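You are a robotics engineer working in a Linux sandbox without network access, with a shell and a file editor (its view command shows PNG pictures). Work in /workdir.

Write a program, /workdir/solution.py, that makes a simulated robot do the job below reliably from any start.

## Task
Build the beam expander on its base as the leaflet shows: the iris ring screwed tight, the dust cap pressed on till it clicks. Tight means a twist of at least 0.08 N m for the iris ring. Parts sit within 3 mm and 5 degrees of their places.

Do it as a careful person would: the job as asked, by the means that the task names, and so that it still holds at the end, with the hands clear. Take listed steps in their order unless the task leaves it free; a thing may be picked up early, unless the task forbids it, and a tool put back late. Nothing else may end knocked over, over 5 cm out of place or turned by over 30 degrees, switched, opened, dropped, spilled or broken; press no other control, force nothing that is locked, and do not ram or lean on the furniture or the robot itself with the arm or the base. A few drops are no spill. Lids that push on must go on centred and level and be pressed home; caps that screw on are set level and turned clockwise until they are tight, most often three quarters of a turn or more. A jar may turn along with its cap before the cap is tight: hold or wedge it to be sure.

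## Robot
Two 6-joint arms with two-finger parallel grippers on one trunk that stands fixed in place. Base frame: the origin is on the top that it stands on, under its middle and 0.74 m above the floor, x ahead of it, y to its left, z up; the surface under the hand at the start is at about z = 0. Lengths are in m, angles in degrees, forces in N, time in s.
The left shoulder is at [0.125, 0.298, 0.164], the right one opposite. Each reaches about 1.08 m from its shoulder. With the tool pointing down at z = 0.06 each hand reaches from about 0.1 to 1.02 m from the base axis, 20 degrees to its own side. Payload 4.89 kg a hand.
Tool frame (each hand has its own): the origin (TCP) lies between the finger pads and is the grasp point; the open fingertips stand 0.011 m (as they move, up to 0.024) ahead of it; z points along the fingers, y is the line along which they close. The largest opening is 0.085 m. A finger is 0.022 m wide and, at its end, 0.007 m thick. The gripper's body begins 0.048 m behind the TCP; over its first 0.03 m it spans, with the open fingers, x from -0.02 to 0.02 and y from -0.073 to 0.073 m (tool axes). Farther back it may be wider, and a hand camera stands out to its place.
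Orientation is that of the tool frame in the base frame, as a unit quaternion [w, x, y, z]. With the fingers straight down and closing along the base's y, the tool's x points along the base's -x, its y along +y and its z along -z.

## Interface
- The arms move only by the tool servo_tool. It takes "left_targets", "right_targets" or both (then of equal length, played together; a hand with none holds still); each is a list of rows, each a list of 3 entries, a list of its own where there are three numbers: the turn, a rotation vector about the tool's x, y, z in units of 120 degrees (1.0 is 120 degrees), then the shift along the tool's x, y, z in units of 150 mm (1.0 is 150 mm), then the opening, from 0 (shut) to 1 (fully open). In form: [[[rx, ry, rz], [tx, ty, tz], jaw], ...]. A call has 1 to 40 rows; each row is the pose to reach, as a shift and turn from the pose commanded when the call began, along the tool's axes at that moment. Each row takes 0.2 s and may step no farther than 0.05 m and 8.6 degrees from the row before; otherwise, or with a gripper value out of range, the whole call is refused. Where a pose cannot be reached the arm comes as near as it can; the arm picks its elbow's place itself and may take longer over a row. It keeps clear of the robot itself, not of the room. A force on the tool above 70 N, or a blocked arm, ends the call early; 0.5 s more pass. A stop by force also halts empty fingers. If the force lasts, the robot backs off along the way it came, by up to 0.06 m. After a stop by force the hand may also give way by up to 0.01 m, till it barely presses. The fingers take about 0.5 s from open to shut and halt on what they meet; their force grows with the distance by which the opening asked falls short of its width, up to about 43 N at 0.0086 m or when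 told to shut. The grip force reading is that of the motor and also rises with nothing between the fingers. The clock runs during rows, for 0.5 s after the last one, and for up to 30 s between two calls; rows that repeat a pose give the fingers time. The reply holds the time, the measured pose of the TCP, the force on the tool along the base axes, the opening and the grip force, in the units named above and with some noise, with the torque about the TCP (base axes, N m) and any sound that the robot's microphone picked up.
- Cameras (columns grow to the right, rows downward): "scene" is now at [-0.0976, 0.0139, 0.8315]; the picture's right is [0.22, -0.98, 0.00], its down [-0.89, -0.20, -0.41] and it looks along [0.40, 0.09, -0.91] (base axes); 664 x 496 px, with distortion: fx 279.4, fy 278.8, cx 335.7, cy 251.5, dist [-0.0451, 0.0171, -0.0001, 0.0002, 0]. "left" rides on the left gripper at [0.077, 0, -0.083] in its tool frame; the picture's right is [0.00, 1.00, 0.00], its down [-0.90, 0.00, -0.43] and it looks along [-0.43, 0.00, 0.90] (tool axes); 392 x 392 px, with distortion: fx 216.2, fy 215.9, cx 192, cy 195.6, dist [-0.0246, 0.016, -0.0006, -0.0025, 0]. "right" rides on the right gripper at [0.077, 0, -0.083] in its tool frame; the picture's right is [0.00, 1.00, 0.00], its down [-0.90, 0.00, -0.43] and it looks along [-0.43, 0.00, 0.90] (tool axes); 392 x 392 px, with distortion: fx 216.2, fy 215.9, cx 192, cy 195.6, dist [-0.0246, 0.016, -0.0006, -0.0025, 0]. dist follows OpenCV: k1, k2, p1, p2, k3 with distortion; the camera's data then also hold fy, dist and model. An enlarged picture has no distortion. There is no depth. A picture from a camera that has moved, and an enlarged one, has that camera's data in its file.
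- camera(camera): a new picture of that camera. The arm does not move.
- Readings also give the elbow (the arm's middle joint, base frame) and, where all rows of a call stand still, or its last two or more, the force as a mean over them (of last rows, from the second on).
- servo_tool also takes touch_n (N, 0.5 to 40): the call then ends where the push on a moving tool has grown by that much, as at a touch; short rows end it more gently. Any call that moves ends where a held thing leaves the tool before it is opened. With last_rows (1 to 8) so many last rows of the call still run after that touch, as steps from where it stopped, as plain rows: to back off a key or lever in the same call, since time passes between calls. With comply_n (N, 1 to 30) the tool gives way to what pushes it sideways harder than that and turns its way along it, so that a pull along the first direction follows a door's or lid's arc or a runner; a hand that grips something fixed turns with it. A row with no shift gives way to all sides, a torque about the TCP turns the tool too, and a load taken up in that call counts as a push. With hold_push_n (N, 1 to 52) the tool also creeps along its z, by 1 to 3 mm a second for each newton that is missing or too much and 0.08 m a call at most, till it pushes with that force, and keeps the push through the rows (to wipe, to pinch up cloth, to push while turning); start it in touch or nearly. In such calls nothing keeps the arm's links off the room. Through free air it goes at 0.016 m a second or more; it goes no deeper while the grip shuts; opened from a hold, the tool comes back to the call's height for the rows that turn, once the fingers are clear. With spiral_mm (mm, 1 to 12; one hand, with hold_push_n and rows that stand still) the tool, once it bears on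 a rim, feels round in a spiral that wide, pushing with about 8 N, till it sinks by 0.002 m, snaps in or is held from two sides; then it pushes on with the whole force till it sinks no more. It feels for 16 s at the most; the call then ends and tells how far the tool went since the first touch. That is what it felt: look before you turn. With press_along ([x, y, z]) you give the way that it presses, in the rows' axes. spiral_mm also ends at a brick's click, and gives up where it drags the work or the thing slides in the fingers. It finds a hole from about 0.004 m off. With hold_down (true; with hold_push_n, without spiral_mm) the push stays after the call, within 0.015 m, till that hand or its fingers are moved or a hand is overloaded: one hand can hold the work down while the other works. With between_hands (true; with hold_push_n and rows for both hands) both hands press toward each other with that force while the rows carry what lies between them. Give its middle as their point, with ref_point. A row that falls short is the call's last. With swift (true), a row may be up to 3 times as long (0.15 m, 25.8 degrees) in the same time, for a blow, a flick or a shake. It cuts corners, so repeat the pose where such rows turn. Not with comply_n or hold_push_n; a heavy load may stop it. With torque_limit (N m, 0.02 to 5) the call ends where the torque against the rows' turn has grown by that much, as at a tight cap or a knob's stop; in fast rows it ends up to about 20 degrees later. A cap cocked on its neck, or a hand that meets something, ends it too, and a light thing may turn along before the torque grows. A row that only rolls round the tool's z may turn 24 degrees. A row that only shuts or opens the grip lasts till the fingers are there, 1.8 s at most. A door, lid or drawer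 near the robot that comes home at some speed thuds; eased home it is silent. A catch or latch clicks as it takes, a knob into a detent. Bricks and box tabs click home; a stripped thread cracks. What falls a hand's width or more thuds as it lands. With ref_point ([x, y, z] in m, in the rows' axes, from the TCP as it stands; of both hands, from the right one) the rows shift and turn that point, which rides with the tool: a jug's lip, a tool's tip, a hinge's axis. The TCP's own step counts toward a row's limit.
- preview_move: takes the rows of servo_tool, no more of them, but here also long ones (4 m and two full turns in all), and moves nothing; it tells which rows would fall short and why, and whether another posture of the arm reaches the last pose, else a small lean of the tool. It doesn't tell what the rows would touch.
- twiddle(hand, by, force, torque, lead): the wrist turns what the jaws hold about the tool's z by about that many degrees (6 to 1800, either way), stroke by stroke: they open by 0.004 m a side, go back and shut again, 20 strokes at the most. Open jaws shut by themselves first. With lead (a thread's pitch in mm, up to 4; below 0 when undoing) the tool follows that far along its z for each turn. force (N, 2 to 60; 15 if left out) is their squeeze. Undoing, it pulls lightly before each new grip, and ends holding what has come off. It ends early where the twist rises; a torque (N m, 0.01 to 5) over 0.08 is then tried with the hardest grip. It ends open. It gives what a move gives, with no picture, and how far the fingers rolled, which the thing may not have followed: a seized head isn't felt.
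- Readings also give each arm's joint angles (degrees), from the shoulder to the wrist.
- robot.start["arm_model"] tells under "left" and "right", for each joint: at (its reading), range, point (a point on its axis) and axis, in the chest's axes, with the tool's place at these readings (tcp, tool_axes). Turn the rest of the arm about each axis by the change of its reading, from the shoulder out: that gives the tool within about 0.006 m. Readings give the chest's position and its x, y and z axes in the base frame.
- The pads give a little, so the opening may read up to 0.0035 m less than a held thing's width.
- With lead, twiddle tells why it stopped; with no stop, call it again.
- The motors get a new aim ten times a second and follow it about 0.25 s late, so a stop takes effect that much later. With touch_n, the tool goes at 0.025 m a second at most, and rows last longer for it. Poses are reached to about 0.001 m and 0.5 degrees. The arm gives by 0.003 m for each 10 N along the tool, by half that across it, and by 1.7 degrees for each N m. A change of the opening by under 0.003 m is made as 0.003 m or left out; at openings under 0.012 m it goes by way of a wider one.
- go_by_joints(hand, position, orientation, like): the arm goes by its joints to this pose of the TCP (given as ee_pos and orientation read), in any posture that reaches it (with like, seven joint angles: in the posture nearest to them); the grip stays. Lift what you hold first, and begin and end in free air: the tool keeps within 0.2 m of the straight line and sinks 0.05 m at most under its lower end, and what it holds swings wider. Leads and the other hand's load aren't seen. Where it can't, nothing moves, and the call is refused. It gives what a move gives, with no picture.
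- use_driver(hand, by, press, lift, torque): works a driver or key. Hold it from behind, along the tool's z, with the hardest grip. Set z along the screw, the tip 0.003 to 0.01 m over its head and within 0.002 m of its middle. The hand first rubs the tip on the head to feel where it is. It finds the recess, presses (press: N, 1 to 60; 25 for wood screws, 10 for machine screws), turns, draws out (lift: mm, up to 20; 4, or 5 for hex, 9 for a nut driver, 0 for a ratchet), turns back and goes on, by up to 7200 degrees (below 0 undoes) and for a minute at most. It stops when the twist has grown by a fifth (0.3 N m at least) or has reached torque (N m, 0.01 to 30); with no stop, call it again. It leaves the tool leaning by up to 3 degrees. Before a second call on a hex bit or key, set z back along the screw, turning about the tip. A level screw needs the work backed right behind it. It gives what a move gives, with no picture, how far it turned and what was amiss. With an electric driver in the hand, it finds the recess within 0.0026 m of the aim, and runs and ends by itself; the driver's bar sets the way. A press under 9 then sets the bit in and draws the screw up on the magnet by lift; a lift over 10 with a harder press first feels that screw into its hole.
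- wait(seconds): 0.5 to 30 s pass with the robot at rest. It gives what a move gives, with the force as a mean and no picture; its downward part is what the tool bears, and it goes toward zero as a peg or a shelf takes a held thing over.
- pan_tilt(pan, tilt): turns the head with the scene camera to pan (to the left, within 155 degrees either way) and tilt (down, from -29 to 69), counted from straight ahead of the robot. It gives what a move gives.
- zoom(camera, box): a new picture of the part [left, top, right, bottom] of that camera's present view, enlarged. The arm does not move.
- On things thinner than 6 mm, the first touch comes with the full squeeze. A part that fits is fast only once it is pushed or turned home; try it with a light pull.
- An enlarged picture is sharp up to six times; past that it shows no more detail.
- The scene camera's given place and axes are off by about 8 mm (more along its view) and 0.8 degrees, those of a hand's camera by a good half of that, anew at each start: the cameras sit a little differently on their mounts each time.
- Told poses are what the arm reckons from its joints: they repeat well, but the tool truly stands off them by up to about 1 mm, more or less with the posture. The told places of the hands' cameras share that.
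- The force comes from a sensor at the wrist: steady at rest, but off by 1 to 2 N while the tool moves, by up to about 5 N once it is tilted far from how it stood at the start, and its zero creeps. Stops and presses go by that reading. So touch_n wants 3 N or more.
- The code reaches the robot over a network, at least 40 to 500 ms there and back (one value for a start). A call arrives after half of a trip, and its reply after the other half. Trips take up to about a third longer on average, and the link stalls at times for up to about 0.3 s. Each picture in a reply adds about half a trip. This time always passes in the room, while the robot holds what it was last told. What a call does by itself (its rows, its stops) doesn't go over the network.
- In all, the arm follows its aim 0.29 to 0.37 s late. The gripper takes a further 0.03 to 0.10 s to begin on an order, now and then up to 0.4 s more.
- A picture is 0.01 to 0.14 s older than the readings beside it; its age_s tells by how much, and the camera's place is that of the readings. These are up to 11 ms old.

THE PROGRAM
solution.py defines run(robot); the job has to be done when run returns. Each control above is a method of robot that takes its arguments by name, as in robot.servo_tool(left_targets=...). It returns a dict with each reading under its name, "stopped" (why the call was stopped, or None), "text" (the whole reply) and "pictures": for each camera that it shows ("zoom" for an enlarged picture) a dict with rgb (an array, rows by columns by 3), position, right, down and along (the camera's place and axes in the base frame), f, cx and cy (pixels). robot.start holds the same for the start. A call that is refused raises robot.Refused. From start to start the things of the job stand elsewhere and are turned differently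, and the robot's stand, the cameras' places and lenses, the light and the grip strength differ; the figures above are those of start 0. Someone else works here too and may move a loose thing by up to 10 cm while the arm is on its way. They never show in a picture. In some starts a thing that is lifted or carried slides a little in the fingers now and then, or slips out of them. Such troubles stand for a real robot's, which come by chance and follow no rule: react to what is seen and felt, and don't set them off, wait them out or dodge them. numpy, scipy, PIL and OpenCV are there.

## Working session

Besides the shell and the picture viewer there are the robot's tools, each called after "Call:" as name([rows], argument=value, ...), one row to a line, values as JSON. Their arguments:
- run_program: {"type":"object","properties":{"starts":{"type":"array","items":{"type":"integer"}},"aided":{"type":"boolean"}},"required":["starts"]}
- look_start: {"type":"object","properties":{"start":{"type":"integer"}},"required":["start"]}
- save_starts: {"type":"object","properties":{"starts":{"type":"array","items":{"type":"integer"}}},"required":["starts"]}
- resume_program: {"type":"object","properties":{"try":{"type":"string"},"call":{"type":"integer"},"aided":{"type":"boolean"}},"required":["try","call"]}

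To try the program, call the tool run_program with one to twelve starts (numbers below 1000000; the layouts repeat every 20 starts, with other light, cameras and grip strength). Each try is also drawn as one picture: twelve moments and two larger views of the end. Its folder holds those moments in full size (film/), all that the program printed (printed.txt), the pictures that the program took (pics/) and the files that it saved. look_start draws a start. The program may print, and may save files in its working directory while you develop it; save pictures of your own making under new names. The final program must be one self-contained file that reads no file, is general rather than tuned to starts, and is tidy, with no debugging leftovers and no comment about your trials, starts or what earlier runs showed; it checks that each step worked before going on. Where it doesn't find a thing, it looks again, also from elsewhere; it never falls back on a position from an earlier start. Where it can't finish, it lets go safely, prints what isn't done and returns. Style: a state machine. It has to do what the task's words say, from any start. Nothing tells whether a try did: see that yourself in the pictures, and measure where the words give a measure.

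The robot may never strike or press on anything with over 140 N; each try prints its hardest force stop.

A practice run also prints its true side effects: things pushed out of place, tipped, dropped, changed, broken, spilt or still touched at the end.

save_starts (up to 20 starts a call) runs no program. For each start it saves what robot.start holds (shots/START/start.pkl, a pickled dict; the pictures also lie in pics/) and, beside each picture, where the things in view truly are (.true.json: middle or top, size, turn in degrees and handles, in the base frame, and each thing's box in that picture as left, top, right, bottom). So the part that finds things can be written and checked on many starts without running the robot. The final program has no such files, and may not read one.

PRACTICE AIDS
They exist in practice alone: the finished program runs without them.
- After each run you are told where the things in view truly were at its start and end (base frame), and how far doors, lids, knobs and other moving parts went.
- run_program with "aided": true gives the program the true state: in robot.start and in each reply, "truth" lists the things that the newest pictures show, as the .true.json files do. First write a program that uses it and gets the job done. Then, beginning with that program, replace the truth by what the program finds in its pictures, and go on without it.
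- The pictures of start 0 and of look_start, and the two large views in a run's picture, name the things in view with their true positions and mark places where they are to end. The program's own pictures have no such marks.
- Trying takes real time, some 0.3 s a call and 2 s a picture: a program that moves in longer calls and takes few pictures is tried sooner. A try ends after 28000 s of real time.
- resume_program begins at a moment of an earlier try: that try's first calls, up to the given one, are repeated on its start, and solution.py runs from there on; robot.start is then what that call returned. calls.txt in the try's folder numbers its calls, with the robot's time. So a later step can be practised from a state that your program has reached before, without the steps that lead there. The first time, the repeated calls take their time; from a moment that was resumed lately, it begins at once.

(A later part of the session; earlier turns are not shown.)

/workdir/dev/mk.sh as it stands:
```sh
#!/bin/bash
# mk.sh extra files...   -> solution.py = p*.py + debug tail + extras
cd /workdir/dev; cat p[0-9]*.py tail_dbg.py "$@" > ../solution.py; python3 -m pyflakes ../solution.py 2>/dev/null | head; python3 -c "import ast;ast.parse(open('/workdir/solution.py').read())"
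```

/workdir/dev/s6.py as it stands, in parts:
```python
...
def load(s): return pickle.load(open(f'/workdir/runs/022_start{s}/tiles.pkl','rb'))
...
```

```bash
cd /workdir/dev; cat p80_machine.py tail_dbg.py
```

```text
# ---------------------------------------------------------------- the state machine

MOST_TROUBLES = 10                # for one step
HOME = 1.5                        # how near to its seat a part counts as home
NUDGES = [(0, 0), (0, 0), (1.3, 0), (-1.3, 0), (0, 1.3), (0, -1.3)]
LOWEST_IN_CAGE = 104.5            # the knuckles meet the rods' ends if the fingertips go lower
IRIS_TORQUE, IRIS_LEAD = 0.2, 1.0
CAP_PUSHES = (15, 25, 38, 50)


class State(Enum):
    SURVEY = auto()
    CALIBRATE = auto()
    PLAN = auto()
    SEARCH = auto()
    PICK = auto()
    PUT_DOWN = auto()
    PUT_BACK = auto()
    CARRY = auto()
    INSERT = auto()
    LET_IN = auto()
    SCREW = auto()
    SQUARE = auto()
    PRESS = auto()
    CHECK = auto()
    RECOVER = auto()
    INSPECT = auto()
    FINISH = auto()
    DONE = auto()


class Builder:
    """Each state is the method of its name, which returns the next state."""

    def __init__(self, robot):
        self.robot, self.bench = robot, Bench(robot)
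        self.hand = self.bench.hands[0]
        self.move = None              # the present pick, and what is to follow it
        self.turn = 0.0               # the part's turn on its seat
        self.over = self.beside = None
        self.troubles = []            # of the present step
        self.last_seen = np.zeros(3)  # where a search begins
        self.lifted = False           # whether the present step's part has been taken up

    def run(self, state=State.SURVEY):
        while state is not State.DONE:
            try:
                state = getattr(self, state.name.lower())()
            except (Trouble, self.robot.Refused) as trouble:
                self.note(trouble)
                state = State.DONE if state is State.FINISH else State.RECOVER
            if len(self.troubles) > MOST_TROUBLES and state is not State.DONE:
                state = State.FINISH

    def note(self, trouble):
        print(trouble)
        self.troubles.append(trouble)

    @property
    def step(self):
        return STEPS[len(self.bench.built)]

    def seated(self):
        """The tool's pose with its load on the seat."""
        return self.bench.base @ upright(self.step[1], self.turn) @ inverse(self.hand.load.pose)

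    def height_over_seat(self):
        return (self.hand.pose @ self.hand.load.pose)[2, 3] - apply(self.bench.base, self.step[1])[2]

    def take(self, hand):
        self.hand = hand
        self.bench.use(hand)

    # Finding out

    def survey(self):
        self.bench.survey()
        return State.PLAN if all(hand.calibrated for hand in self.bench.hands) else State.CALIBRATE

    def calibrate(self):
        bench = self.bench
        for hand in reversed(bench.hands):
            if not hand.calibrated:
                seen = bench.base
                self.take(hand)
                calibrate(bench, hand)
                bench.correct_head((bench.base[:3, 3] - seen[:3, 3]) * [1, 1, 0])
        return State.PLAN

    def plan(self):
        if len(self.bench.built) == len(STEPS):
            return State.FINISH
        kind, seat = self.step
        if self.bench.missing()[kind]:
            return State.SEARCH
        self.move = plan_move(self.bench, kind, seat)
        if not self.move:
            raise Trouble(f"there is no way to take the {kind.name}")
        return State.PICK

    def search(self):
        """Look the table over with the hands' cameras, beginning where the part was last seen."""
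        bench, kind = self.bench, self.step[0]
        grid = [np.array([x, y, 0.0]) for x in (130, 330, 530) for y in range(-500, 501, 200)]
        grid.sort(key=lambda point: np.linalg.norm(point - self.last_seen))
        for point in [self.last_seen * [1, 1, 0]] + grid:
            hand, pose = bench.best_hand(search_views(point))
            if hand:
                self.take(hand)
                hand.asked_opening = FULL_OPENING
                bench.spoilt.append(pose)
                bench.travel(hand, pose)
                bench.gather(bench.hand_plan(hand, point))
            if not bench.missing()[kind]:
                return State.PLAN
        raise Trouble(f"the {kind.name} is nowhere to be seen")

    # Handling

    def pick(self):
        bench, move = self.bench, self.move
        hand, part, kind = move.hand, move.part, move.part.kind
        self.take(hand)
        self.last_seen = part.middle()
        bench.spoilt.append(move.grasp)
        hand.asked_opening = kind.shape.width + FINGER_GAP
        bench.travel(hand, move.viewpoint)
        grip, fit = inverse(part.pose) @ move.grasp, find_close_up(hand, part)
        if fit.score < GOOD_FIT:
            return self.lose(part)
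        same_way_round, part.pose = fit.pose[:3, 2] @ part.pose[:3, 2] > 0, fit.pose
        if not same_way_round:
            self.note(f"the {kind.name} lies the other way round")
            return State.PLAN
        grasp = part.pose @ grip
        lowest_tip = apply(grasp, fingertip(hand.opening) * Z)[2] - corner_drop(tool_tilt(grasp))
        above = shifted(grasp, (part.heights()[1] + 8 - lowest_tip) * Z)
        hand.go(above)
        if hand.feel((grasp, 5), force=6) and hand.pose[2, 3] > grasp[2, 3] + 2:
            raise Trouble(f"the fingers met something over the {kind.name}")
        view, shape = look_at(hand, part, 6)
        fit = locate(view, shape, [part.pose], 2, (5, 5, 0.5, 0, 0, 3), hand.screens(), pivot=kind.shape.height / 2)
        if fit.score < GOOD_FIT:
            hand.go(above)
            return self.lose(part)
        part.pose = fit.pose
        move.grasp = part.pose @ grip
        hand.go(move.grasp)
        hand.grip(part)
        bench.spoilt.pop()
        bench.loose.remove(part)
        self.lifted = True
        hand.go(shifted(hand.aim, 45 * Z), step=10)
        return State.CARRY if move.seating else State.PUT_DOWN

    def lose(self, part):
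        self.bench.loose.remove(part)
        self.note(f"the {part.kind.name} is not where it was")
        return State.SEARCH

    def put_down(self):
        poses = putting_down(self.bench, self.hand, self.move.last_tilt)
        if not poses:
            raise Trouble("there is no place to put the part down")
        self.set_down(poses[0], 0.0)
        return State.PLAN

    def put_back(self):
        self.set_down(self.move.grasp, self.move.part.heights()[0])
        return State.SURVEY

    def set_down(self, pose, floor):
        bench, hand = self.bench, self.hand
        at = Part(hand.load.kind, pose @ hand.load.pose).middle()[:2]
        bench.travel(hand, shifted(pose, 45 * Z))
        with suppress(Unseen):
            measure_load(hand)
        part = Part(hand.load.kind, settled(Part(hand.load.kind, hand.pose @ hand.load.pose), at, floor))
        down = part.pose @ inverse(hand.load.pose)
        hand.go(shifted(down, 30 * Z))
        if not hand.feel((shifted(down, 5 * Z), 4), (shifted(down, -5 * Z), 1), force=4):
            raise Trouble("the part did not meet the table")
        hand.release(FINGER_GAP)
        bench.loose.append(part)
        self.lifted = False
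        hand.go(shifted(hand.aim, 60 * Z), step=15)

    def carry(self):
        bench, hand, (kind, seat) = self.bench, self.hand, self.step
        hand.load.pose = squared_up(kind, hand.load.pose)
        poses = best_seating(bench, hand, kind, seat, hand.load.pose)[1]
        if not poses:
            raise Trouble(f"there is no way to seat the {kind.name}")
        seated, self.over, self.beside = poses
        bench.spoilt.append(seated)
        self.turn = yaw_of(inverse(bench.base) @ seated @ hand.load.pose)
        bench.travel(hand, self.beside, margin=9)
        measure_load(hand)
        measure_tower(bench, hand, seat[2] + kind.entry)
        self.over = shifted(self.seated(), (self.over[2, 3] - seated[2, 3]) * Z)
        hand.go(shifted(hand.aim, max(self.over[2, 3] - hand.aim[2, 3], 0) * Z), step=10)
        if hand.feel((self.over, 5), force=5):
            raise Trouble(f"the {kind.name} met the tower")
        return State.LET_IN if kind is GOLD else State.INSERT

    def insert(self):
        """Lower the part by touch.  Where it lands on a rim, measure again and try a little to the side."""
        hand, (kind, seat) = self.hand, self.step
        fastened = kind in (IRIS, CAP)
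        for nudge in NUDGES:
            goal = nudged(self.seated(), np.r_[nudge, 0, 0, 0, 0])
            legs = [(kind.entry + 3, 4), (kind.entry - 4, 1), (3, 2.5), (-4, 1)]
            legs = [(shifted(goal, z * Z), step) for z, step in legs if z != 3 or kind.entry > 12]
            touched = hand.feel(*legs, force=5)
            if touched and self.height_over_seat() > HOME:
                measure_load(hand)
            if touched and self.height_over_seat() < (kind.entry - 1 if fastened else HOME):
                return State.SCREW if kind is IRIS else self.let_go()
            hand.go(shifted(hand.aim, max(kind.entry + 4 - self.height_over_seat(), 4) * Z), step=5)
            measure_load(hand)
            measure_tower(self.bench, hand, seat[2] + kind.entry)
        raise Trouble(f"the {kind.name} does not go in")

    def let_in(self):
        """The fingers cannot reach this seat between the rods: the part slips down the last bit."""
        hand, seated = self.hand, self.seated()
        tips = apply(seated, fingertip(hand.opening) * Z)[2]
        hand.feel((shifted(seated, (LOWEST_IN_CAGE - tips) * Z), 3), force=4)
        return self.let_go(4)

    def screw(self):
        hand = self.hand
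        tight = hand.tighten(IRIS_TORQUE, IRIS_LEAD) or hand.tighten(IRIS_TORQUE, IRIS_LEAD)
        hand.go(shifted(hand.aim, 30 * Z), step=12)
        if not tight:
            raise Trouble("the iris ring does not get tight")
        return State.SQUARE

    def square(self):
        """The twist has turned the cage within its play: the flat pads set the end plate straight again."""
        bench, hand = self.bench, self.hand
        plate = Part(SILVER, bench.base @ bench.built[-1].pose)
        hand.asked_opening = SILVER.shape.width + FINGER_GAP
        options = [[grasp, shifted(grasp, 45 * Z)] for grasp in grasps(plate, 0, 0, True)]
        poses = bench.best(hand, options, hand.asked_opening, BASE)[1]
        if not poses:
            raise Trouble("there is no way to take the end plate")
        hand.go(poses[1])
        if hand.feel((poses[0], 5), force=5):
            raise Trouble("the fingers met the tower")
        hand.grip(plate)
        hand.release()
        hand.go(poses[1], step=12)
        return State.CHECK

    def press(self):
        """Press the cap home with the shut fingertips."""
        hand, top = self.hand, apply(self.bench.base, np.add(self.step[1], CAP.shape.height * Z))
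        home = facing(top, fingertip(0) * Z, tool_yaw(hand.pose))
        hand.go(shifted(home, 25 * Z), step=12)
        hand.set_opening(0)
        hand.feel((shifted(home, 10 * Z), 4), (shifted(home, -3 * Z), 1), force=5)
        for force in CAP_PUSHES:
            hand.push(force)
            if hand.clicked:
                break
        hand.back_off(40)
        if not hand.clicked:
            raise Trouble("the dust cap does not click")
        return State.CHECK

    def let_go(self, gap=8.0):
        hand = self.hand
        hand.release(gap)
        hand.go(shifted(hand.aim, (self.over[2, 3] - hand.aim[2, 3]) * Z), step=12)
        return State.PRESS if self.step[0] is CAP else State.CHECK

    def check(self):
        kind, seat = self.step
        part = Part(kind, upright(seat))
        self.hand.asked_opening = 60
        self.hand.go(self.beside, step=20)
        if not is_seated(self.bench, self.hand, part):
            raise Trouble(f"the {kind.name} is not on its seat")
        self.bench.built.append(part)
        self.troubles, self.bench.spoilt, self.lifted = [], [], False
        return State.PLAN

    # Getting out of trouble

    def recover(self):
        hand = self.hand
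        self.last_seen = hand.pose[:3, 3]
        if not hand.parked:
            hand.back_off(20)
            hand.go(hand.raised(hand.aim, max(hand.aim[2, 3], 280)), step=15)
        if hand.load:
            return State.PUT_BACK
        near_tower = self.lifted and apart(hand.pose, self.bench.base) < 80
        return State.INSPECT if near_tower else State.SURVEY

    def inspect(self):
        """A part that has left the fingers over the tower may be in its place after all."""
        bench, (kind, seat) = self.bench, self.step
        hand, self.beside = bench.best_hand(tower_views(bench))
        self.lifted = False
        if hand:
            self.take(hand)
            hand.asked_opening = 60
            bench.travel(hand, self.beside)
            if is_seated(bench, hand, Part(kind, upright(seat))):
                return State.CHECK
        return State.SURVEY

    def finish(self):
        for kind, _ in STEPS[len(self.bench.built):]:
            print(f"not done: {kind.name}")
        if self.hand.load:
            self.recover()
            self.put_back()
        for hand in self.bench.hands:
            hand.park()
        return State.DONE


def run(robot):
    Builder(robot).run()


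# ======== development only
import pickle as _pk, time as _tm, os as _os, io as _io, traceback as _tb
np.set_printoptions(suppress=True, precision=2, linewidth=200)
LOG = []; CALLS = [0]; FITS = []; TRACE = []
_NAMES = {id(v): n for n, v in list(globals().items()) if isinstance(v, (Kind, Shape))}
for _n, _v in list(globals().items()):
    if isinstance(_v, Kind): _NAMES[id(_v.shape)] = _n + ".shape"
def _overlay(view, shape, T, screens, text):
    im = (255 * (np.clip(view.rgb, 0, 255) / 255.) ** 0.65).astype(np.uint8).copy()
    k = 392 / im.shape[0]
    im = cv2.resize(im, None, fx=k, fy=k, interpolation=cv2.INTER_AREA) if k != 1 else im
    e = visible_edges(view, shape, T, screens) if shape is not None else None
    if e is not None and len(e.points):
        off, w, n = e.find(T, 1.5)
        for u, o, ww in zip(e.pixels(T) * k, off, w):
            cv2.circle(im, (int(u[0] * 8), int(u[1] * 8)), 6, (0, 255, 0) if abs(o) < 1.3 and ww > .1 else (255, 0, 0), -1, cv2.LINE_AA, 3)
    cv2.putText(im, text, (3, 14), 0, .45, (255, 255, 0), 1, cv2.LINE_AA)
    out = np.zeros((392, 392, 3), np.uint8); w = min(im.shape[1], 392); out[:, :w] = im[:392, :w]
    return out
_refine = refine
def refine(views, shape, T, spread, screens=(), pivot=None, prior=None, yaw=0.0):
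    fit = _refine(views, shape, T, spread, screens, pivot, prior, yaw)
    v = views[-1]
    if not isinstance(v, Plan):
        key = _NAMES.get(id(shape), "tower").replace(".shape", "")
        old = v.__dict__.setdefault("fits", {}).get(key)
        if old is None or fit.score > old[0].score: v.fits[key] = (fit, shape, screens)
    return fit
def flush():
    over = []
    for i, l in enumerate(LOG):
        v = l.pop("view")
        l["fits"] = {k: (f.score, f.pose) for k, (f, _, _) in getattr(v, "fits", {}).items()}
        if l["state"] == "calibrate": continue
        for k, (f, shape, screens) in (getattr(v, "fits", None) or {"-": (Fit(None), None, ())}).items():
            over.append(_overlay(v, shape, f.pose, screens, f"v{i} c{l['call']} {l['state']} {k} {f.score:.2f}"))
    for k in range(0, len(over), 20):
        ims = over[k:k + 20]; ims = ims + [0 * ims[0]] * (-len(ims) % 5)
        cv2.imwrite(f"over{k // 20}.jpg", np.vstack([np.hstack(ims[i:i + 5]) for i in range(0, len(ims), 5)])[..., ::-1], [1, 88])
    _pk.dump(LOG, open("log.pkl", "wb"))
    open("trace.txt", "w").write("\n".join(TRACE) + "\n")
def trace(*a):
    TRACE.append(f"[{CALLS[0]} t{Spy.t:.0f}] " + " ".join(str(x) for x in a))
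class Spy:
    t = 0; state = ""
    def __init__(s, robot):
        s._r = robot; s.start = robot.start; s.Refused = robot.Refused; s.truth = robot.start.get("truth"); Spy.t = robot.start.get("t", 0); s.last = robot.start
    def __getattr__(s, name):
        f = getattr(s._r, name)
        def call(**kw):
            r = f(**kw); CALLS[0] += 1
            if r.get("truth") is not None: s.truth = r["truth"]
            if "t" in r: Spy.t = r["t"]
            if "left_ee_pos" in r: s.last = r
            extra = [l for l in r.get("text", "").split("\n") if l and not l.startswith(("t:", "left_", "right_", "chest", "head pan", "Pictures", "picture")) and "joints allow" not in l]
            if name not in ("zoom", "camera") and (r.get("stopped") or extra): trace("   ", name, "|", " / ".join(extra)[:260])
            return r
        return call
_look = Hand.look
def look(self, point, radius):
    v = _look(self, point, radius)
    LOG.append(dict(call=CALLS[0], state=Spy.state, view=v, side=self.side, rgb=v.rgb, f=v.f, centre=v.centre, camera=v.camera.copy(), tool=v.tool, opening=self.opening, truth=self.robot.truth))
    return v
Hand.look = look
_feel = Hand.feel
def feel(self, *legs, force=5.0):
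    r = _feel(self, *legs, force=force)
    trace("    feel", r, "to goal", (self.pose[:3, 3] - legs[-1][0][:3, 3]), "F", self.force)
    return r
Hand.feel = feel
def say(hand, tag):
    trace(f"{tag}: p", hand.pose[:3, 3], "F", hand.force, "M", hand.moment, f"w {hand.opening:.1f}", (hand.stopped or "")[:70])
    print(TRACE[-1])
def tru(robot, name, near):
    c = [t for t in robot.truth or [] if t["name"] == name]
    if not c: return None
    t = min(c, key=lambda t: np.linalg.norm(1000 * np.array(t["centre"]) - near))
    return t["centre"], t["yaw"], t["tilt"], t["foot_top_z"]
_measure_load = measure_load
def measure_load(hand):
    a = hand.pose @ squared_up(hand.load.kind, hand.load.pose)
    _measure_load(hand)
    b = hand.pose @ hand.load.pose; R = rot(Z, tool_yaw(hand.pose))
    trace("    load moved", (b[:3, 3] - a[:3, 3]) @ R, rotvec(b[:3, :3] @ a[:3, :3].T) @ R, "mid in tool", hand.load.middle())
_measure_tower = measure_tower
def measure_tower(bench, hand, height, *more):
    a = bench.base; v = _measure_tower(bench, hand, height, *more)
    trace("    tower moved", bench.base[:3, 3] - a[:3, 3], round(wrap(yaw_of(bench.base) - yaw_of(a)), 2))
    return v
class _P(_pk.Pickler):
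    def persistent_id(s, o):
        return "robot" if isinstance(o, Spy) else _NAMES.get(id(o))
def dump(builder, state):
    name = f"state{CALLS[0]}.pkl"
    st = builder.robot.start
    d = {k: v for k, v in vars(builder).items()}
    d["troubles"] = [str(t) for t in builder.troubles]
    flat = lambda o: {k: v for k, v in vars(o).items()}
    class P(_P):
        def reducer_override(s, o):
            if isinstance(o, type) and o.__name__ in ("Bench", "Hand", "Part", "Move"): return eval, ("__CLASSES__['%s']" % o.__name__,)
            return NotImplemented
    P(open(name, "wb"), 4).dump(dict(d=d, state=state, call=CALLS[0], pics={s: st["pictures"][s] for s in ("left", "right")}, arm_model=st["arm_model"]))
def restore(robot, path):
    import builtins; builtins.__CLASSES__ = globals()
    class U(_pk.Unpickler):
        def persistent_load(s, n): return robot if n == "robot" else eval(n, globals())
    s = U(open(path, "rb")).load()
    robot.start = dict(robot.start, pictures=s["pics"], arm_model=s["arm_model"])
    b = Builder.__new__(Builder); vars(b).update(s["d"]); CALLS[0] = s["call"]
    return b, State[s["state"].upper()]
def instrument():
    for st in State:
        name = st.name.lower()
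        if hasattr(Builder, name):
            def wrapped(self, _f=getattr(Builder, name), _n=name):
                Spy.state = _n; k = len(self.bench.built); t0 = _tm.process_time()
                trace(_n.upper(), k, STEPS[k][0].name if k < len(STEPS) else "", self.hand.side)
                if _n != "calibrate": dump(self, _n)
                try:
                    r = _f(self)
                except Exception as e:
                    trace("  TROUBLE", repr(e)[:300], "at", self.hand.pose[:3, 3]); raise
                if _n == "plan" and r is State.PICK:
                    m = self.move; trace("    move", m.hand.side, m.part.middle(), "pitch", m.part.pitch(), "yaw", round(tool_yaw(m.grasp)), "tilt", round(tool_tilt(m.grasp)), m.last_tilt, "seat" if m.seating else "RELAY", f"cpu {_tm.process_time() - t0:.1f}")
                if _n in ("survey", "search"):
                    trace("    loose", [(p.kind.name.split()[0], *p.middle().round().astype(int).tolist(), p.pitch()) for p in self.bench.loose], "base", self.bench.base[:3, 3], "missing", [k.name for k in self.bench.missing()])
                return r
            setattr(Builder, name, wrapped)
RESUME = None
def run(robot):
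    robot = Spy(robot); instrument()
    try:
        if RESUME:
            b, state = restore(robot, RESUME); b.run(prepare(b, state))
        else:
            Builder(robot).run()
    except Exception:
        _tb.print_exc(); print(_tb.format_exc()[-900:])
    finally:
        flush(); print("calls", CALLS[0], "looks", len(LOG))
def prepare(b, state): return state
```

```bash
cd /workdir/dev; ./mk.sh
```

```text
(no output)
```

Call:
run_program(starts=[18,20,21,22], aided=true)

```text
start 18: the program ran to its end; ended at 914 s after 385 calls; force stops 0; side effects: none; picture: runs/032_start18/film.png
truly, at the start (base frame, m): fibre port base middle [0.28, 0.045, 0.027], turned -20.0 degrees; cage rod middle [0.371, 0.257, 0.067], turned -86.0 degrees; cage rod middle [0.373, 0.223, 0.067], turned -86.0 degrees; cage rod middle [0.376, 0.189, 0.067], turned -86.0 degrees; cage rod middle [0.378, 0.156, 0.067], turned -86.0 degrees; green lens cell middle [0.298, -0.24, 0.007], turned -107.0 degrees; red cage plate middle [0.399, -0.074, 0.006], turned 105.0 degrees; gold waveplate cell middle [0.226, -0.156, 0.007], turned -147.0 degrees; long lens tube middle [0.532, -0.21, 0.015], turned 79.0 degrees; blue cage plate middle [0.214, -0.268, 0.006], turned 14.0 degrees; purple lens cell middle [0.326, -0.16, 0.007], turned 30.0 degrees; short lens tube middle [0.301, 0.174, 0.008], turned -66.0 degrees; silver end plate middle [0.174, 0.205, 0.01], turned -124.0 degrees; iris ring middle [0.385, -0.268, 0.011], turned -80.0 degrees; dust cap middle [0.112, 0.009, 0.007], turned 3.0 degrees; expander leaflet middle [0.578, 0.089, 0.133], turned -91.0 degrees
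truly, at the end (base frame, m): fibre port base middle [0.28, 0.045, 0.027], turned -20.0 degrees; cage rod middle [0.289, 0.026, 0.089], turned 40.0 degrees; cage rod middle [0.261, 0.036, 0.089], turned -123.0 degrees; cage rod middle [0.271, 0.064, 0.089], turned -155.0 degrees; red cage plate middle [0.28, 0.045, 0.075], turned 69.0 degrees; blue cage plate middle [0.28, 0.045, 0.118], turned 70.0 degrees; silver end plate middle [0.28, 0.045, 0.149], turned -110.0 degrees; iris ring middle [0.28, 0.045, 0.163], turned -25.0 degrees; dust cap middle [0.28, 0.045, 0.173], turned 43.0 degrees
calls 385 looks 109

start 20: the program ran to its end; ended at 1018 s after 413 calls; force stops 0; side effects: none; picture: runs/032_start20/film.png
truly, at the start (base frame, m): fibre port base middle [0.155, 0.068, 0.027], turned -172.0 degrees; cage rod middle [0.384, 0.317, 0.067], turned -123.0 degrees; cage rod middle [0.365, 0.288, 0.067], turned -123.0 degrees; cage rod middle [0.347, 0.26, 0.067], turned -123.0 degrees; cage rod middle [0.328, 0.231, 0.067], turned -123.0 degrees; green lens cell middle [0.247, -0.228, 0.007], turned -37.0 degrees; short lens tube middle [0.247, 0.201, 0.008], turned 76.0 degrees; red cage plate middle [0.333, 0.109, 0.006], turned 96.0 degrees; gold waveplate cell middle [0.239, -0.124, 0.007], turned -30.0 degrees; long lens tube middle [0.264, 0.273, 0.015], turned -9.0 degrees; blue cage plate middle [0.416, -0.229, 0.006], turned 46.0 degrees; purple lens cell middle [0.34, -0.121, 0.007], turned 94.0 degrees; short lens tube middle [0.163, -0.067, 0.008], turned -81.0 degrees; silver end plate middle [0.378, 0.452, 0.01], turned 163.0 degrees; iris ring middle [0.126, -0.159, 0.011], turned -82.0 degrees; dust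 cap middle [0.342, 0.015, 0.007], turned -131.0 degrees
truly, at the end (base frame, m): fibre port base middle [0.155, 0.068, 0.027], turned -172.0 degrees; cage rod middle [0.143, 0.051, 0.089], turned 143.0 degrees; cage rod middle [0.172, 0.055, 0.089], turned -157.0 degrees; cage rod middle [0.168, 0.085, 0.089], turned 114.0 degrees; cage rod middle [0.138, 0.08, 0.089], turned -142.0 degrees; red cage plate middle [0.155, 0.067, 0.075], turned -172.0 degrees; blue cage plate middle [0.155, 0.068, 0.118], turned 8.0 degrees; silver end plate middle [0.155, 0.068, 0.149], turned 9.0 degrees; iris ring middle [0.155, 0.068, 0.163], turned -59.0 degrees; dust cap middle [0.155, 0.068, 0.173], turned -138.0 degrees
the blue cage plate slipped out of the fingers
calls 413 looks 114

start 21: the program ran to its end; ended at 947 s after 376 calls; force stops 0; side effects: none; picture: runs/032_start21/film.png
truly, at the start (base frame, m): fibre port base middle [0.183, 0.041, 0.027], turned 24.0 degrees; cage rod middle [0.356, 0.291, 0.067], turned -99.0 degrees; cage rod middle [0.351, 0.257, 0.067], turned -99.0 degrees; cage rod middle [0.345, 0.224, 0.067], turned -99.0 degrees; cage rod middle [0.34, 0.19, 0.067], turned -99.0 degrees; green lens cell middle [0.12, -0.107, 0.007], turned -17.0 degrees; short lens tube middle [0.384, 0.102, 0.008], turned -152.0 degrees; red cage plate middle [0.244, 0.218, 0.006], turned 65.0 degrees; gold waveplate cell middle [0.145, -0.245, 0.007], turned 112.0 degrees; long lens tube middle [0.241, -0.396, 0.015], turned 12.0 degrees; blue cage plate middle [0.332, -0.002, 0.006], turned 162.0 degrees; purple lens cell middle [0.313, -0.168, 0.007], turned -54.0 degrees; short lens tube middle [0.338, -0.081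, 0.008], turned 101.0 degrees; silver end plate middle [0.17, 0.236, 0.01], turned 78.0 degrees; iris ring middle [0.44, -0.123, 0.011], turned 101.0 degrees; dust cap middle [0.19, -0.133, 0.007], turned -92.0 degrees
truly, at the end (base frame, m): fibre port base middle [0.183, 0.041, 0.027], turned 24.0 degrees; cage rod middle [0.203, 0.033, 0.089], turned -98.0 degrees; cage rod middle [0.176, 0.021, 0.089], turned -46.0 degrees; cage rod middle [0.163, 0.048, 0.089], turned -139.0 degrees; cage rod middle [0.19, 0.06, 0.089], turned -109.0 degrees; short lens tube middle [0.183, 0.041, 0.132], turned 160.0 degrees; red cage plate middle [0.183, 0.04, 0.075], turned 115.0 degrees; blue cage plate middle [0.183, 0.041, 0.118], turned 115.0 degrees; short lens tube middle [0.183, 0.04, 0.061], turned 130.0 degrees; silver end plate middle [0.184, 0.041, 0.149], turned 25.0 degrees; iris ring middle [0.184, 0.041, 0.163], turned 156.0 degrees; dust cap middle [0.184, 0.041, 0.173], turned -81.0 degrees
the short lens tube is not where it was
calls 376 looks 103

start 22: the program ran to its end; ended at 1336 s after 636 calls; force stops 0; side effects: none; picture: runs/032_start22/film.png
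truly, at the start (base frame, m): fibre port base middle [0.416, -0.145, 0.027], turned 81.0 degrees; cage rod middle [0.386, 0.218, 0.067], turned -65.0 degrees; cage rod middle [0.4, 0.188, 0.067], turned -65.0 degrees; cage rod middle [0.414, 0.157, 0.067], turned -65.0 degrees; cage rod middle [0.428, 0.126, 0.067], turned -65.0 degrees; green lens cell middle [0.36, 0.008, 0.007], turned 97.0 degrees; short lens tube middle [0.256, -0.176, 0.008], turned -11.0 degrees; red cage plate middle [0.228, -0.074, 0.006], turned -95.0 degrees; gold waveplate cell middle [0.288, 0.102, 0.007], turned 81.0 degrees; long lens tube middle [0.367, -0.287, 0.015], turned 83.0 degrees; blue cage plate middle [0.289, -0.403, 0.006], turned 145.0 degrees; purple lens cell middle [0.205, 0.015, 0.007], turned 155.0 degrees; short lens tube middle [0.146, -0.015, 0.008], turned -59.0 degrees; silver end plate middle [0.265, 0.211, 0.01], turned 42.0 degrees; iris ring middle [0.264, -0.278, 0.011], turned -22.0 degrees; dust cap middle [0.292, -0.045, 0.007], turned 166.0 degrees
truly, at the end (base frame, m): fibre port base middle [0.416, -0.145, 0.027], turned 81.0 degrees; cage rod middle [0.399, -0.158, 0.089], turned 9.0 degrees; cage rod middle [0.404, -0.128, 0.089], turned -145.0 degrees; cage rod middle [0.428, -0.163, 0.089], turned -171.0 degrees; cage rod middle [0.433, -0.133, 0.089], turned -40.0 degrees; green lens cell middle [0.416, -0.145, 0.056], turned 73.0 degrees; red cage plate middle [0.416, -0.145, 0.075], turned 80.0 degrees; long lens tube middle [0.416, -0.145, 0.096], turned 139.0 degrees; blue cage plate middle [0.416, -0.146, 0.118], turned 81.0 degrees; silver end plate middle [0.416, -0.146, 0.149], turned 80.0 degrees; iris ring middle [0.416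, -0.146, 0.163], turned -2.0 degrees; dust cap middle [0.416, -0.146, 0.173], turned 172.0 degrees
the dust cap is not on its seat
the right arm was stopped: stopped in row 4 (right hand): the arm was blocked; the commanded pose is now the measured one
the right arm was stopped: stopped in row 14 (right hand): the arm was blocked (hand on something outside); the commanded pose is now the measured one
the right arm was stopped: stopped in row 19 (right hand): the arm was blocked (hand on something outside); the commanded pose is now the measured one
the right arm was stopped: stopped in row 12 (right hand): the arm was blocked; the commanded pose is now the measured one
the right arm was stopped: stopped in row 4 (right hand): the arm was blocked; the commanded pose is now the measured one
the dust cap is nowhere to be seen
the left arm was stopped: stopped in row 11 (left hand): the arm was blocked (hand on something outside); the commanded pose is now the measured one
the left arm was stopped: stopped in row 13 (left hand): the arm was blocked (hand on something outside); the commanded pose is now the measured one
the left arm was stopped: stopped in row 18 (left hand): the arm was blocked (hand on something outside); the commanded pose is now the measured one
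the left arm was stopped: stopped in row 17 (left hand): the arm was blocked (hand on something outside); the commanded pose is now the measured one
not done: dust cap
calls 636 looks 141
```

```bash
cd /workdir/runs/032_start22; grep -n "PRESS" trace.txt | head; awk '/PRESS/{f=1} f' trace.txt | cut -c1-260 | head -90; ls
```

```text
198:[351 t778] PRESS 14 dust cap left
[351 t778] PRESS 14 dust cap left
[354 t785]     servo_tool | stopped in row 17 (left hand): the force on the tool changed by as much as was asked; the commanded pose now lies on the row's line, as far along as the tool got
[354 t785]     feel True to goal [-0.6  -0.53  3.76] F [0.3 0.9 1. ]
[356 t790]     servo_tool | heard: snap
[357 t792] CHECK 14 dust cap left
[359 t794]     tower moved [ 0.08 -0.23  0.18] -0.2
[359 t794]   TROUBLE Trouble('the dust cap is not on its seat') at [ 444.7 -169.3  209.9]
[359 t794] RECOVER 14 dust cap left
[361 t798] INSPECT 14 dust cap left
[363 t800]     tower moved [ 0.   -0.01 -0.26] 0.38
[363 t800] SURVEY 14 dust cap left
[379 t814]     loose [] base [ 415.59 -145.92   -0.18] missing ['dust cap']
[379 t814] PLAN 14 dust cap left
[379 t814] SEARCH 14 dust cap left
[410 t910]     servo_tool | the right wrist leant on something, up to 81 N / stops so far: 1 / stopped in row 4 (right hand): the arm was blocked; the commanded pose is now the measured one
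[410 t910]   TROUBLE Trouble('the right arm was stopped: stopped in row 4 (right hand): the arm was blocked; the commanded pose is now the measured one') at [ 573.3 -499.8  304.5]
[410 t910] RECOVER 14 dust cap right
[411 t912]     servo_tool | stops so far: 1
[412 t913]     servo_tool | stops so far: 1
[412 t913] SURVEY 14 dust cap right
[413 t920]     servo_tool | stops so far: 1
[414 t923]     servo_tool | stops so far: 1
[415 t924]     pan_tilt | stops so far: 1
[428 t924]     loose [] base [ 415.59 -145.92   -0.18] missing ['dust cap']
[428 t924] PLAN 14 dust cap right
[428 t924] SEARCH 14 dust cap right
[429 t937]     servo_tool | stops so far: 1
[430 t939]     servo_tool | stops so far: 1
[431 t943]     servo_tool | the right wrist leant on something, up to 156 N / hardest press of base, trunk or arm so far: 137 N / stops so far: 2 / stopped in row 14 (right hand): the arm was blocked (hand on something outside); the commanded pose is now the m
[431 t943]   TROUBLE Trouble('the right arm was stopped: stopped in row 14 (right hand): the arm was blocked (hand on something outside); the commanded pose is now the measured one') at [ 621.3 -514.2  245.1]
[431 t943] RECOVER 14 dust cap right
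[432 t945]     servo_tool | hardest press of base, trunk or arm so far: 137 N / stops so far: 2
[433 t946]     servo_tool | hardest press of base, trunk or arm so far: 137 N / stops so far: 2
[433 t946] SURVEY 14 dust cap right
[434 t955]     servo_tool | hardest press of base, trunk or arm so far: 137 N / stops so far: 2
[435 t956]     pan_tilt | hardest press of base, trunk or arm so far: 137 N / stops so far: 2
[448 t956]     loose [] base [ 415.59 -145.92   -0.18] missing ['dust cap']
[448 t956] PLAN 14 dust cap right
[448 t956] SEARCH 14 dust cap right
[449 t970]     servo_tool | hardest press of base, trunk or arm so far: 137 N / stops so far: 2
[450 t971]     servo_tool | hardest press of base, trunk or arm so far: 137 N / stops so far: 2
[451 t977]     servo_tool | the right wrist leant on something, up to 79 N / hardest press of base, trunk or arm so far: 137 N / stops so far: 3 / stopped in row 19 (right hand): the arm was blocked (hand on something outside); the commanded pose is now the me
[451 t977]   TROUBLE Trouble('the right arm was stopped: stopped in row 19 (right hand): the arm was blocked (hand on something outside); the commanded pose is now the measured one') at [ 650.3 -589.8  230.4]
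[451 t977] RECOVER 14 dust cap right
[452 t978]     servo_tool | hardest press of base, trunk or arm so far: 137 N / stops so far: 3
[453 t980]     servo_tool | hardest press of base, trunk or arm so far: 137 N / stops so far: 3
[453 t980] SURVEY 14 dust cap right
[454 t989]     servo_tool | hardest press of base, trunk or arm so far: 137 N / stops so far: 3
[455 t991]     servo_tool | hardest press of base, trunk or arm so far: 137 N / stops so far: 3
[456 t992]     pan_tilt | hardest press of base, trunk or arm so far: 137 N / stops so far: 3
[469 t992]     loose [] base [ 415.59 -145.92   -0.18] missing ['dust cap']
[469 t992] PLAN 14 dust cap right
[469 t992] SEARCH 14 dust cap right
[470 t1006]     servo_tool | hardest press of base, trunk or arm so far: 137 N / stops so far: 3
[471 t1008]     servo_tool | hardest press of base, trunk or arm so far: 137 N / stops so far: 3
[472 t1013]     servo_tool | hardest press of base, trunk or arm so far: 137 N / stops so far: 3
[474 t1017]     servo_tool | the right wrist leant on something, up to 46 N / hardest press of base, trunk or arm so far: 137 N / stops so far: 4 / stopped in row 12 (right hand): the arm was blocked; the commanded pose is now the measured one
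[474 t1017]   TROUBLE Trouble('the right arm was stopped: stopped in row 12 (right hand): the arm was blocked; the commanded pose is now the measured one') at [ 638.7 -578.7  223.3]
[474 t1017] RECOVER 14 dust cap right
[475 t1018]     servo_tool | the right wrist leant on something, up to 76 N / hardest press of base, trunk or arm so far: 137 N / stops so far: 5 / stopped in row 3 (right hand): the arm was blocked (hand on something outside); the commanded pose is now the me
[476 t1019]     servo_tool | the right wrist leant on something, up to 29 N / hardest press of base, trunk or arm so far: 137 N / stops so far: 6 / stopped in row 4 (right hand): the arm was blocked; the commanded pose is now the measured one
[476 t1019]   TROUBLE Trouble('the right arm was stopped: stopped in row 4 (right hand): the arm was blocked; the commanded pose is now the measured one') at [ 635.9 -576.7  234.3]
[476 t1019] RECOVER 14 dust cap right
[477 t1021]     servo_tool | the right wrist leant on something, up to 14 N / hardest press of base, trunk or arm so far: 137 N / stops so far: 6
[478 t1022]     servo_tool | the right wrist leant on something, up to 11 N / hardest press of base, trunk or arm so far: 137 N / stops so far: 6
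[478 t1022] SURVEY 14 dust cap right
[479 t1030]     servo_tool | hardest press of base, trunk or arm so far: 137 N / stops so far: 6
[480 t1032]     pan_tilt | hardest press of base, trunk or arm so far: 137 N / stops so far: 6
[493 t1032]     loose [] base [ 415.59 -145.92   -0.18] missing ['dust cap']
[493 t1032] PLAN 14 dust cap right
[493 t1032] SEARCH 14 dust cap right
[494 t1046]     servo_tool | hardest press of base, trunk or arm so far: 137 N / stops so far: 6
[495 t1047]     servo_tool | hardest press of base, trunk or arm so far: 137 N / stops so far: 6
[496 t1054]     servo_tool | hardest press of base, trunk or arm so far: 137 N / stops so far: 6
[498 t1059]     servo_tool | hardest press of base, trunk or arm so far: 137 N / stops so far: 6
[500 t1062]     servo_tool | hardest press of base, trunk or arm so far: 137 N / stops so far: 6
[502 t1065]     servo_tool | hardest press of base, trunk or arm so far: 137 N / stops so far: 6
[504 t1068]     servo_tool | hardest press of base, trunk or arm so far: 137 N / stops so far: 6
[506 t1074]     servo_tool | hardest press of base, trunk or arm so far: 137 N / stops so far: 6
[508 t1083]     servo_tool | hardest press of base, trunk or arm so far: 137 N / stops so far: 6
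[509 t1089]     servo_tool | hardest press of base, trunk or arm so far: 137 N / stops so far: 6
[511 t1098]     servo_tool | hardest press of base, trunk or arm so far: 137 N / stops so far: 6
[512 t1102]     servo_tool | hardest press of base, trunk or arm so far: 137 N / stops so far: 6
[514 t1106]     servo_tool | hardest press of base, trunk or arm so far: 137 N / stops so far: 6
[516 t1112]     servo_tool | hardest press of base, trunk or arm so far: 137 N / stops so far: 6
[518 t1117]     servo_tool | hardest press of base, trunk or arm so far: 137 N / stops so far: 6
[520 t1122]     servo_tool | hardest press of base, trunk or arm so far: 137 N / stops so far: 6
[522 t1128]     servo_tool | hardest press of base, trunk or arm so far: 137 N / stops so far: 6
[524 t1134]     servo_tool | hardest press of base, trunk or arm so far: 137 N / stops so far: 6
[525 t1136]     servo_tool | hardest press of base, trunk or arm so far: 137 N / stops so far: 6
calls.txt
film
film.png
log.pkl
over0.jpg
over1.jpg
over2.jpg
over3.jpg
over4.jpg
over5.jpg
over6.jpg
pics
printed.txt
solution.py
state0.pkl
state107.pkl
state113.pkl
state116.pkl
state118.pkl
state126.pkl
state132.pkl
state136.pkl
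state138.pkl
state146.pkl
state152.pkl
state156.pkl
state158.pkl
state166.pkl
state172.pkl
state176.pkl
state178.pkl
state190.pkl
state196.pkl
state200.pkl
state202.pkl
state210.pkl
state215.pkl
state218.pkl
state220.pkl
state228.pkl
state233.pkl
state236.pkl
state238.pkl
state246.pkl
state251.pkl
state254.pkl
state256.pkl
state264.pkl
state269.pkl
state272.pkl
state274.pkl
state282.pkl
state287.pkl
state290.pkl
state292.pkl
state300.pkl
state305.pkl
state308.pkl
state310.pkl
state318.pkl
state323.pkl
state325.pkl
state328.pkl
state333.pkl
state335.pkl
state343.pkl
state348.pkl
state351.pkl
state357.pkl
state359.pkl
state361.pkl
state363.pkl
state379.pkl
state410.pkl
state412.pkl
state428.pkl
state431.pkl
state433.pkl
state448.pkl
state451.pkl
state453.pkl
state469.pkl
state474.pkl
state476.pkl
state478.pkl
state493.pkl
state536.pkl
state538.pkl
state554.pkl
state571.pkl
state573.pkl
state589.pkl
state592.pkl
state594.pkl
state610.pkl
state613.pkl
state615.pkl
state63.pkl
state631.pkl
state634.pkl
state71.pkl
state76.pkl
state79.pkl
state81.pkl
state89.pkl
state94.pkl
state97.pkl
state99.pkl
trace.txt
```

View /workdir/runs/032_start22/film.png

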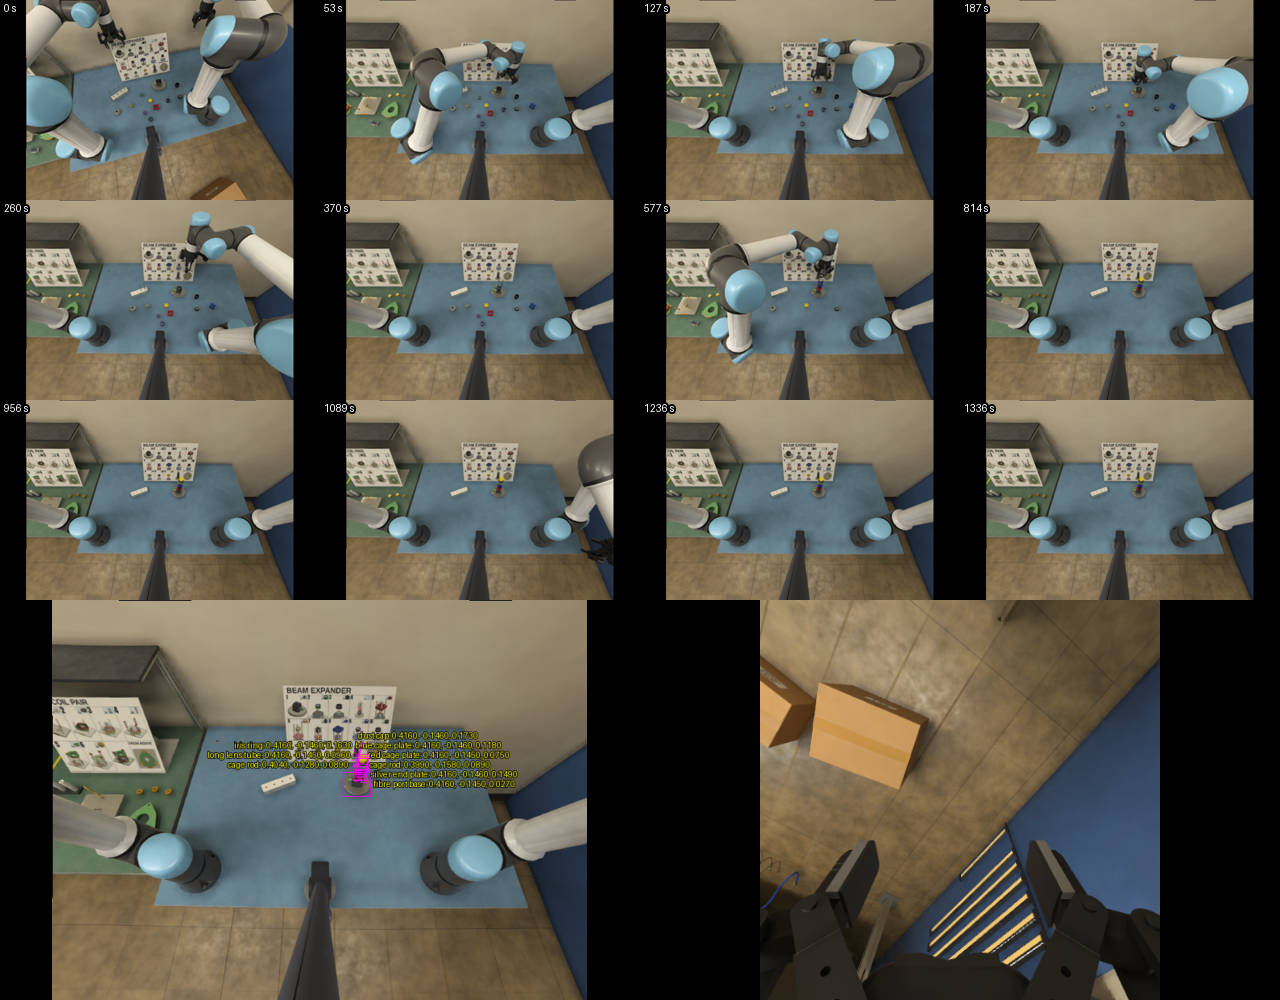

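```bash
cd /workdir/runs/032_start22; python3 -c "
import pickle,numpy as np
np.set_printoptions(suppress=True,precision=2)
L=pickle.load(open('log.pkl','rb'))
for i,l in enumerate(L):
    if 340<l['call']<420: print(i,l['call'],l['state'],{k:(round(s,2),None if p is None else p[:3,3], None if p is None else p[:3,2]) for k,(s,p) in l['fits'].items()})
"; awk '/SEARCH/{f=1} f' trace.txt | grep -E "TROUBLE|leant" | cut -c1-330
```

```text
97 345 carry {'CAP': (0.96, array([ 444.97, -169.98,  183.57]), array([ 0.01, -0.  ,  1.  ]))}
98 346 carry {'tower': (0.76, array([ 415.5 , -145.67,   -0.1 ]), array([0., 0., 1.]))}
99 359 check {'tower': (0.68, array([ 415.59, -145.91,    0.08]), array([0., 0., 1.])), 'CAP': (0.62, array([ 415.86, -146.01,  166.62]), array([-0.07,  0.05,  1.  ]))}
100 363 inspect {'tower': (0.65, array([ 415.59, -145.92,   -0.18]), array([0., 0., 1.])), 'CAP': (0.64, array([ 415.63, -145.78,  167.74]), array([-0.07,  0.06,  1.  ]))}
101 383 search {}
102 385 search {}
103 387 search {}
104 389 search {}
105 391 search {}
106 393 search {}
107 395 search {}
108 397 search {}
109 399 search {}
110 401 search {}
111 403 search {}
112 405 search {}
113 408 search {}
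[410 t910]     servo_tool | the right wrist leant on something, up to 81 N / stops so far: 1 / stopped in row 4 (right hand): the arm was blocked; the commanded pose is now the measured one
[410 t910]   TROUBLE Trouble('the right arm was stopped: stopped in row 4 (right hand): the arm was blocked; the commanded pose is now the measured one') at [ 573.3 -499.8  304.5]
[431 t943]     servo_tool | the right wrist leant on something, up to 156 N / hardest press of base, trunk or arm so far: 137 N / stops so far: 2 / stopped in row 14 (right hand): the arm was blocked (hand on something outside); the commanded pose is now the measured one
[431 t943]   TROUBLE Trouble('the right arm was stopped: stopped in row 14 (right hand): the arm was blocked (hand on something outside); the commanded pose is now the measured one') at [ 621.3 -514.2  245.1]
[451 t977]     servo_tool | the right wrist leant on something, up to 79 N / hardest press of base, trunk or arm so far: 137 N / stops so far: 3 / stopped in row 19 (right hand): the arm was blocked (hand on something outside); the commanded pose is now the measured one
[451 t977]   TROUBLE Trouble('the right arm was stopped: stopped in row 19 (right hand): the arm was blocked (hand on something outside); the commanded pose is now the measured one') at [ 650.3 -589.8  230.4]
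[474 t1017]     servo_tool | the right wrist leant on something, up to 46 N / hardest press of base, trunk or arm so far: 137 N / stops so far: 4 / stopped in row 12 (right hand): the arm was blocked; the commanded pose is now the measured one
[474 t1017]   TROUBLE Trouble('the right arm was stopped: stopped in row 12 (right hand): the arm was blocked; the commanded pose is now the measured one') at [ 638.7 -578.7  223.3]
[475 t1018]     servo_tool | the right wrist leant on something, up to 76 N / hardest press of base, trunk or arm so far: 137 N / stops so far: 5 / stopped in row 3 (right hand): the arm was blocked (hand on something outside); the commanded pose is now the measured one
[476 t1019]     servo_tool | the right wrist leant on something, up to 29 N / hardest press of base, trunk or arm so far: 137 N / stops so far: 6 / stopped in row 4 (right hand): the arm was blocked; the commanded pose is now the measured one
[476 t1019]   TROUBLE Trouble('the right arm was stopped: stopped in row 4 (right hand): the arm was blocked; the commanded pose is now the measured one') at [ 635.9 -576.7  234.3]
[477 t1021]     servo_tool | the right wrist leant on something, up to 14 N / hardest press of base, trunk or arm so far: 137 N / stops so far: 6
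[478 t1022]     servo_tool | the right wrist leant on something, up to 11 N / hardest press of base, trunk or arm so far: 137 N / stops so far: 6
[536 t1151]   TROUBLE Trouble('the dust cap is nowhere to be seen') at [215.8 350.1 174.6]
[571 t1220]     servo_tool | the left wrist leant on something, up to 71 N / hardest press of base, trunk or arm so far: 137 N / stops so far: 7 / stopped in row 11 (left hand): the arm was blocked (hand on something outside); the commanded pose is now the measured one
[571 t1220]   TROUBLE Trouble('the left arm was stopped: stopped in row 11 (left hand): the arm was blocked (hand on something outside); the commanded pose is now the measured one') at [616.1 281.6 224.4]
[572 t1222]     servo_tool | the left wrist leant on something, up to 23 N / hardest press of base, trunk or arm so far: 137 N / stops so far: 7
[592 t1256]     servo_tool | the left wrist leant on something, up to 73 N / hardest press of base, trunk or arm so far: 137 N / stops so far: 8 / stopped in row 13 (left hand): the arm was blocked (hand on something outside); the commanded pose is now the measured one
[592 t1256]   TROUBLE Trouble('the left arm was stopped: stopped in row 13 (left hand): the arm was blocked (hand on something outside); the commanded pose is now the measured one') at [625.3 302.2 267.9]
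[613 t1290]     servo_tool | the left wrist leant on something, up to 30 N / hardest press of base, trunk or arm so far: 137 N / stops so far: 9 / stopped in row 18 (left hand): the arm was blocked (hand on something outside); the commanded pose is now the measured one
[613 t1290]   TROUBLE Trouble('the left arm was stopped: stopped in row 18 (left hand): the arm was blocked (hand on something outside); the commanded pose is now the measured one') at [649.1 379.9 234.8]
[634 t1326]     servo_tool | the left wrist leant on something, up to 136 N / hardest press of base, trunk or arm so far: 137 N / stops so far: 10 / stopped in row 17 (left hand): the arm was blocked (hand on something outside); the commanded pose is now the measured one
[634 t1326]   TROUBLE Trouble('the left arm was stopped: stopped in row 17 (left hand): the arm was blocked (hand on something outside); the commanded pose is now the measured one') at [645.5 429.2 252.3]
```

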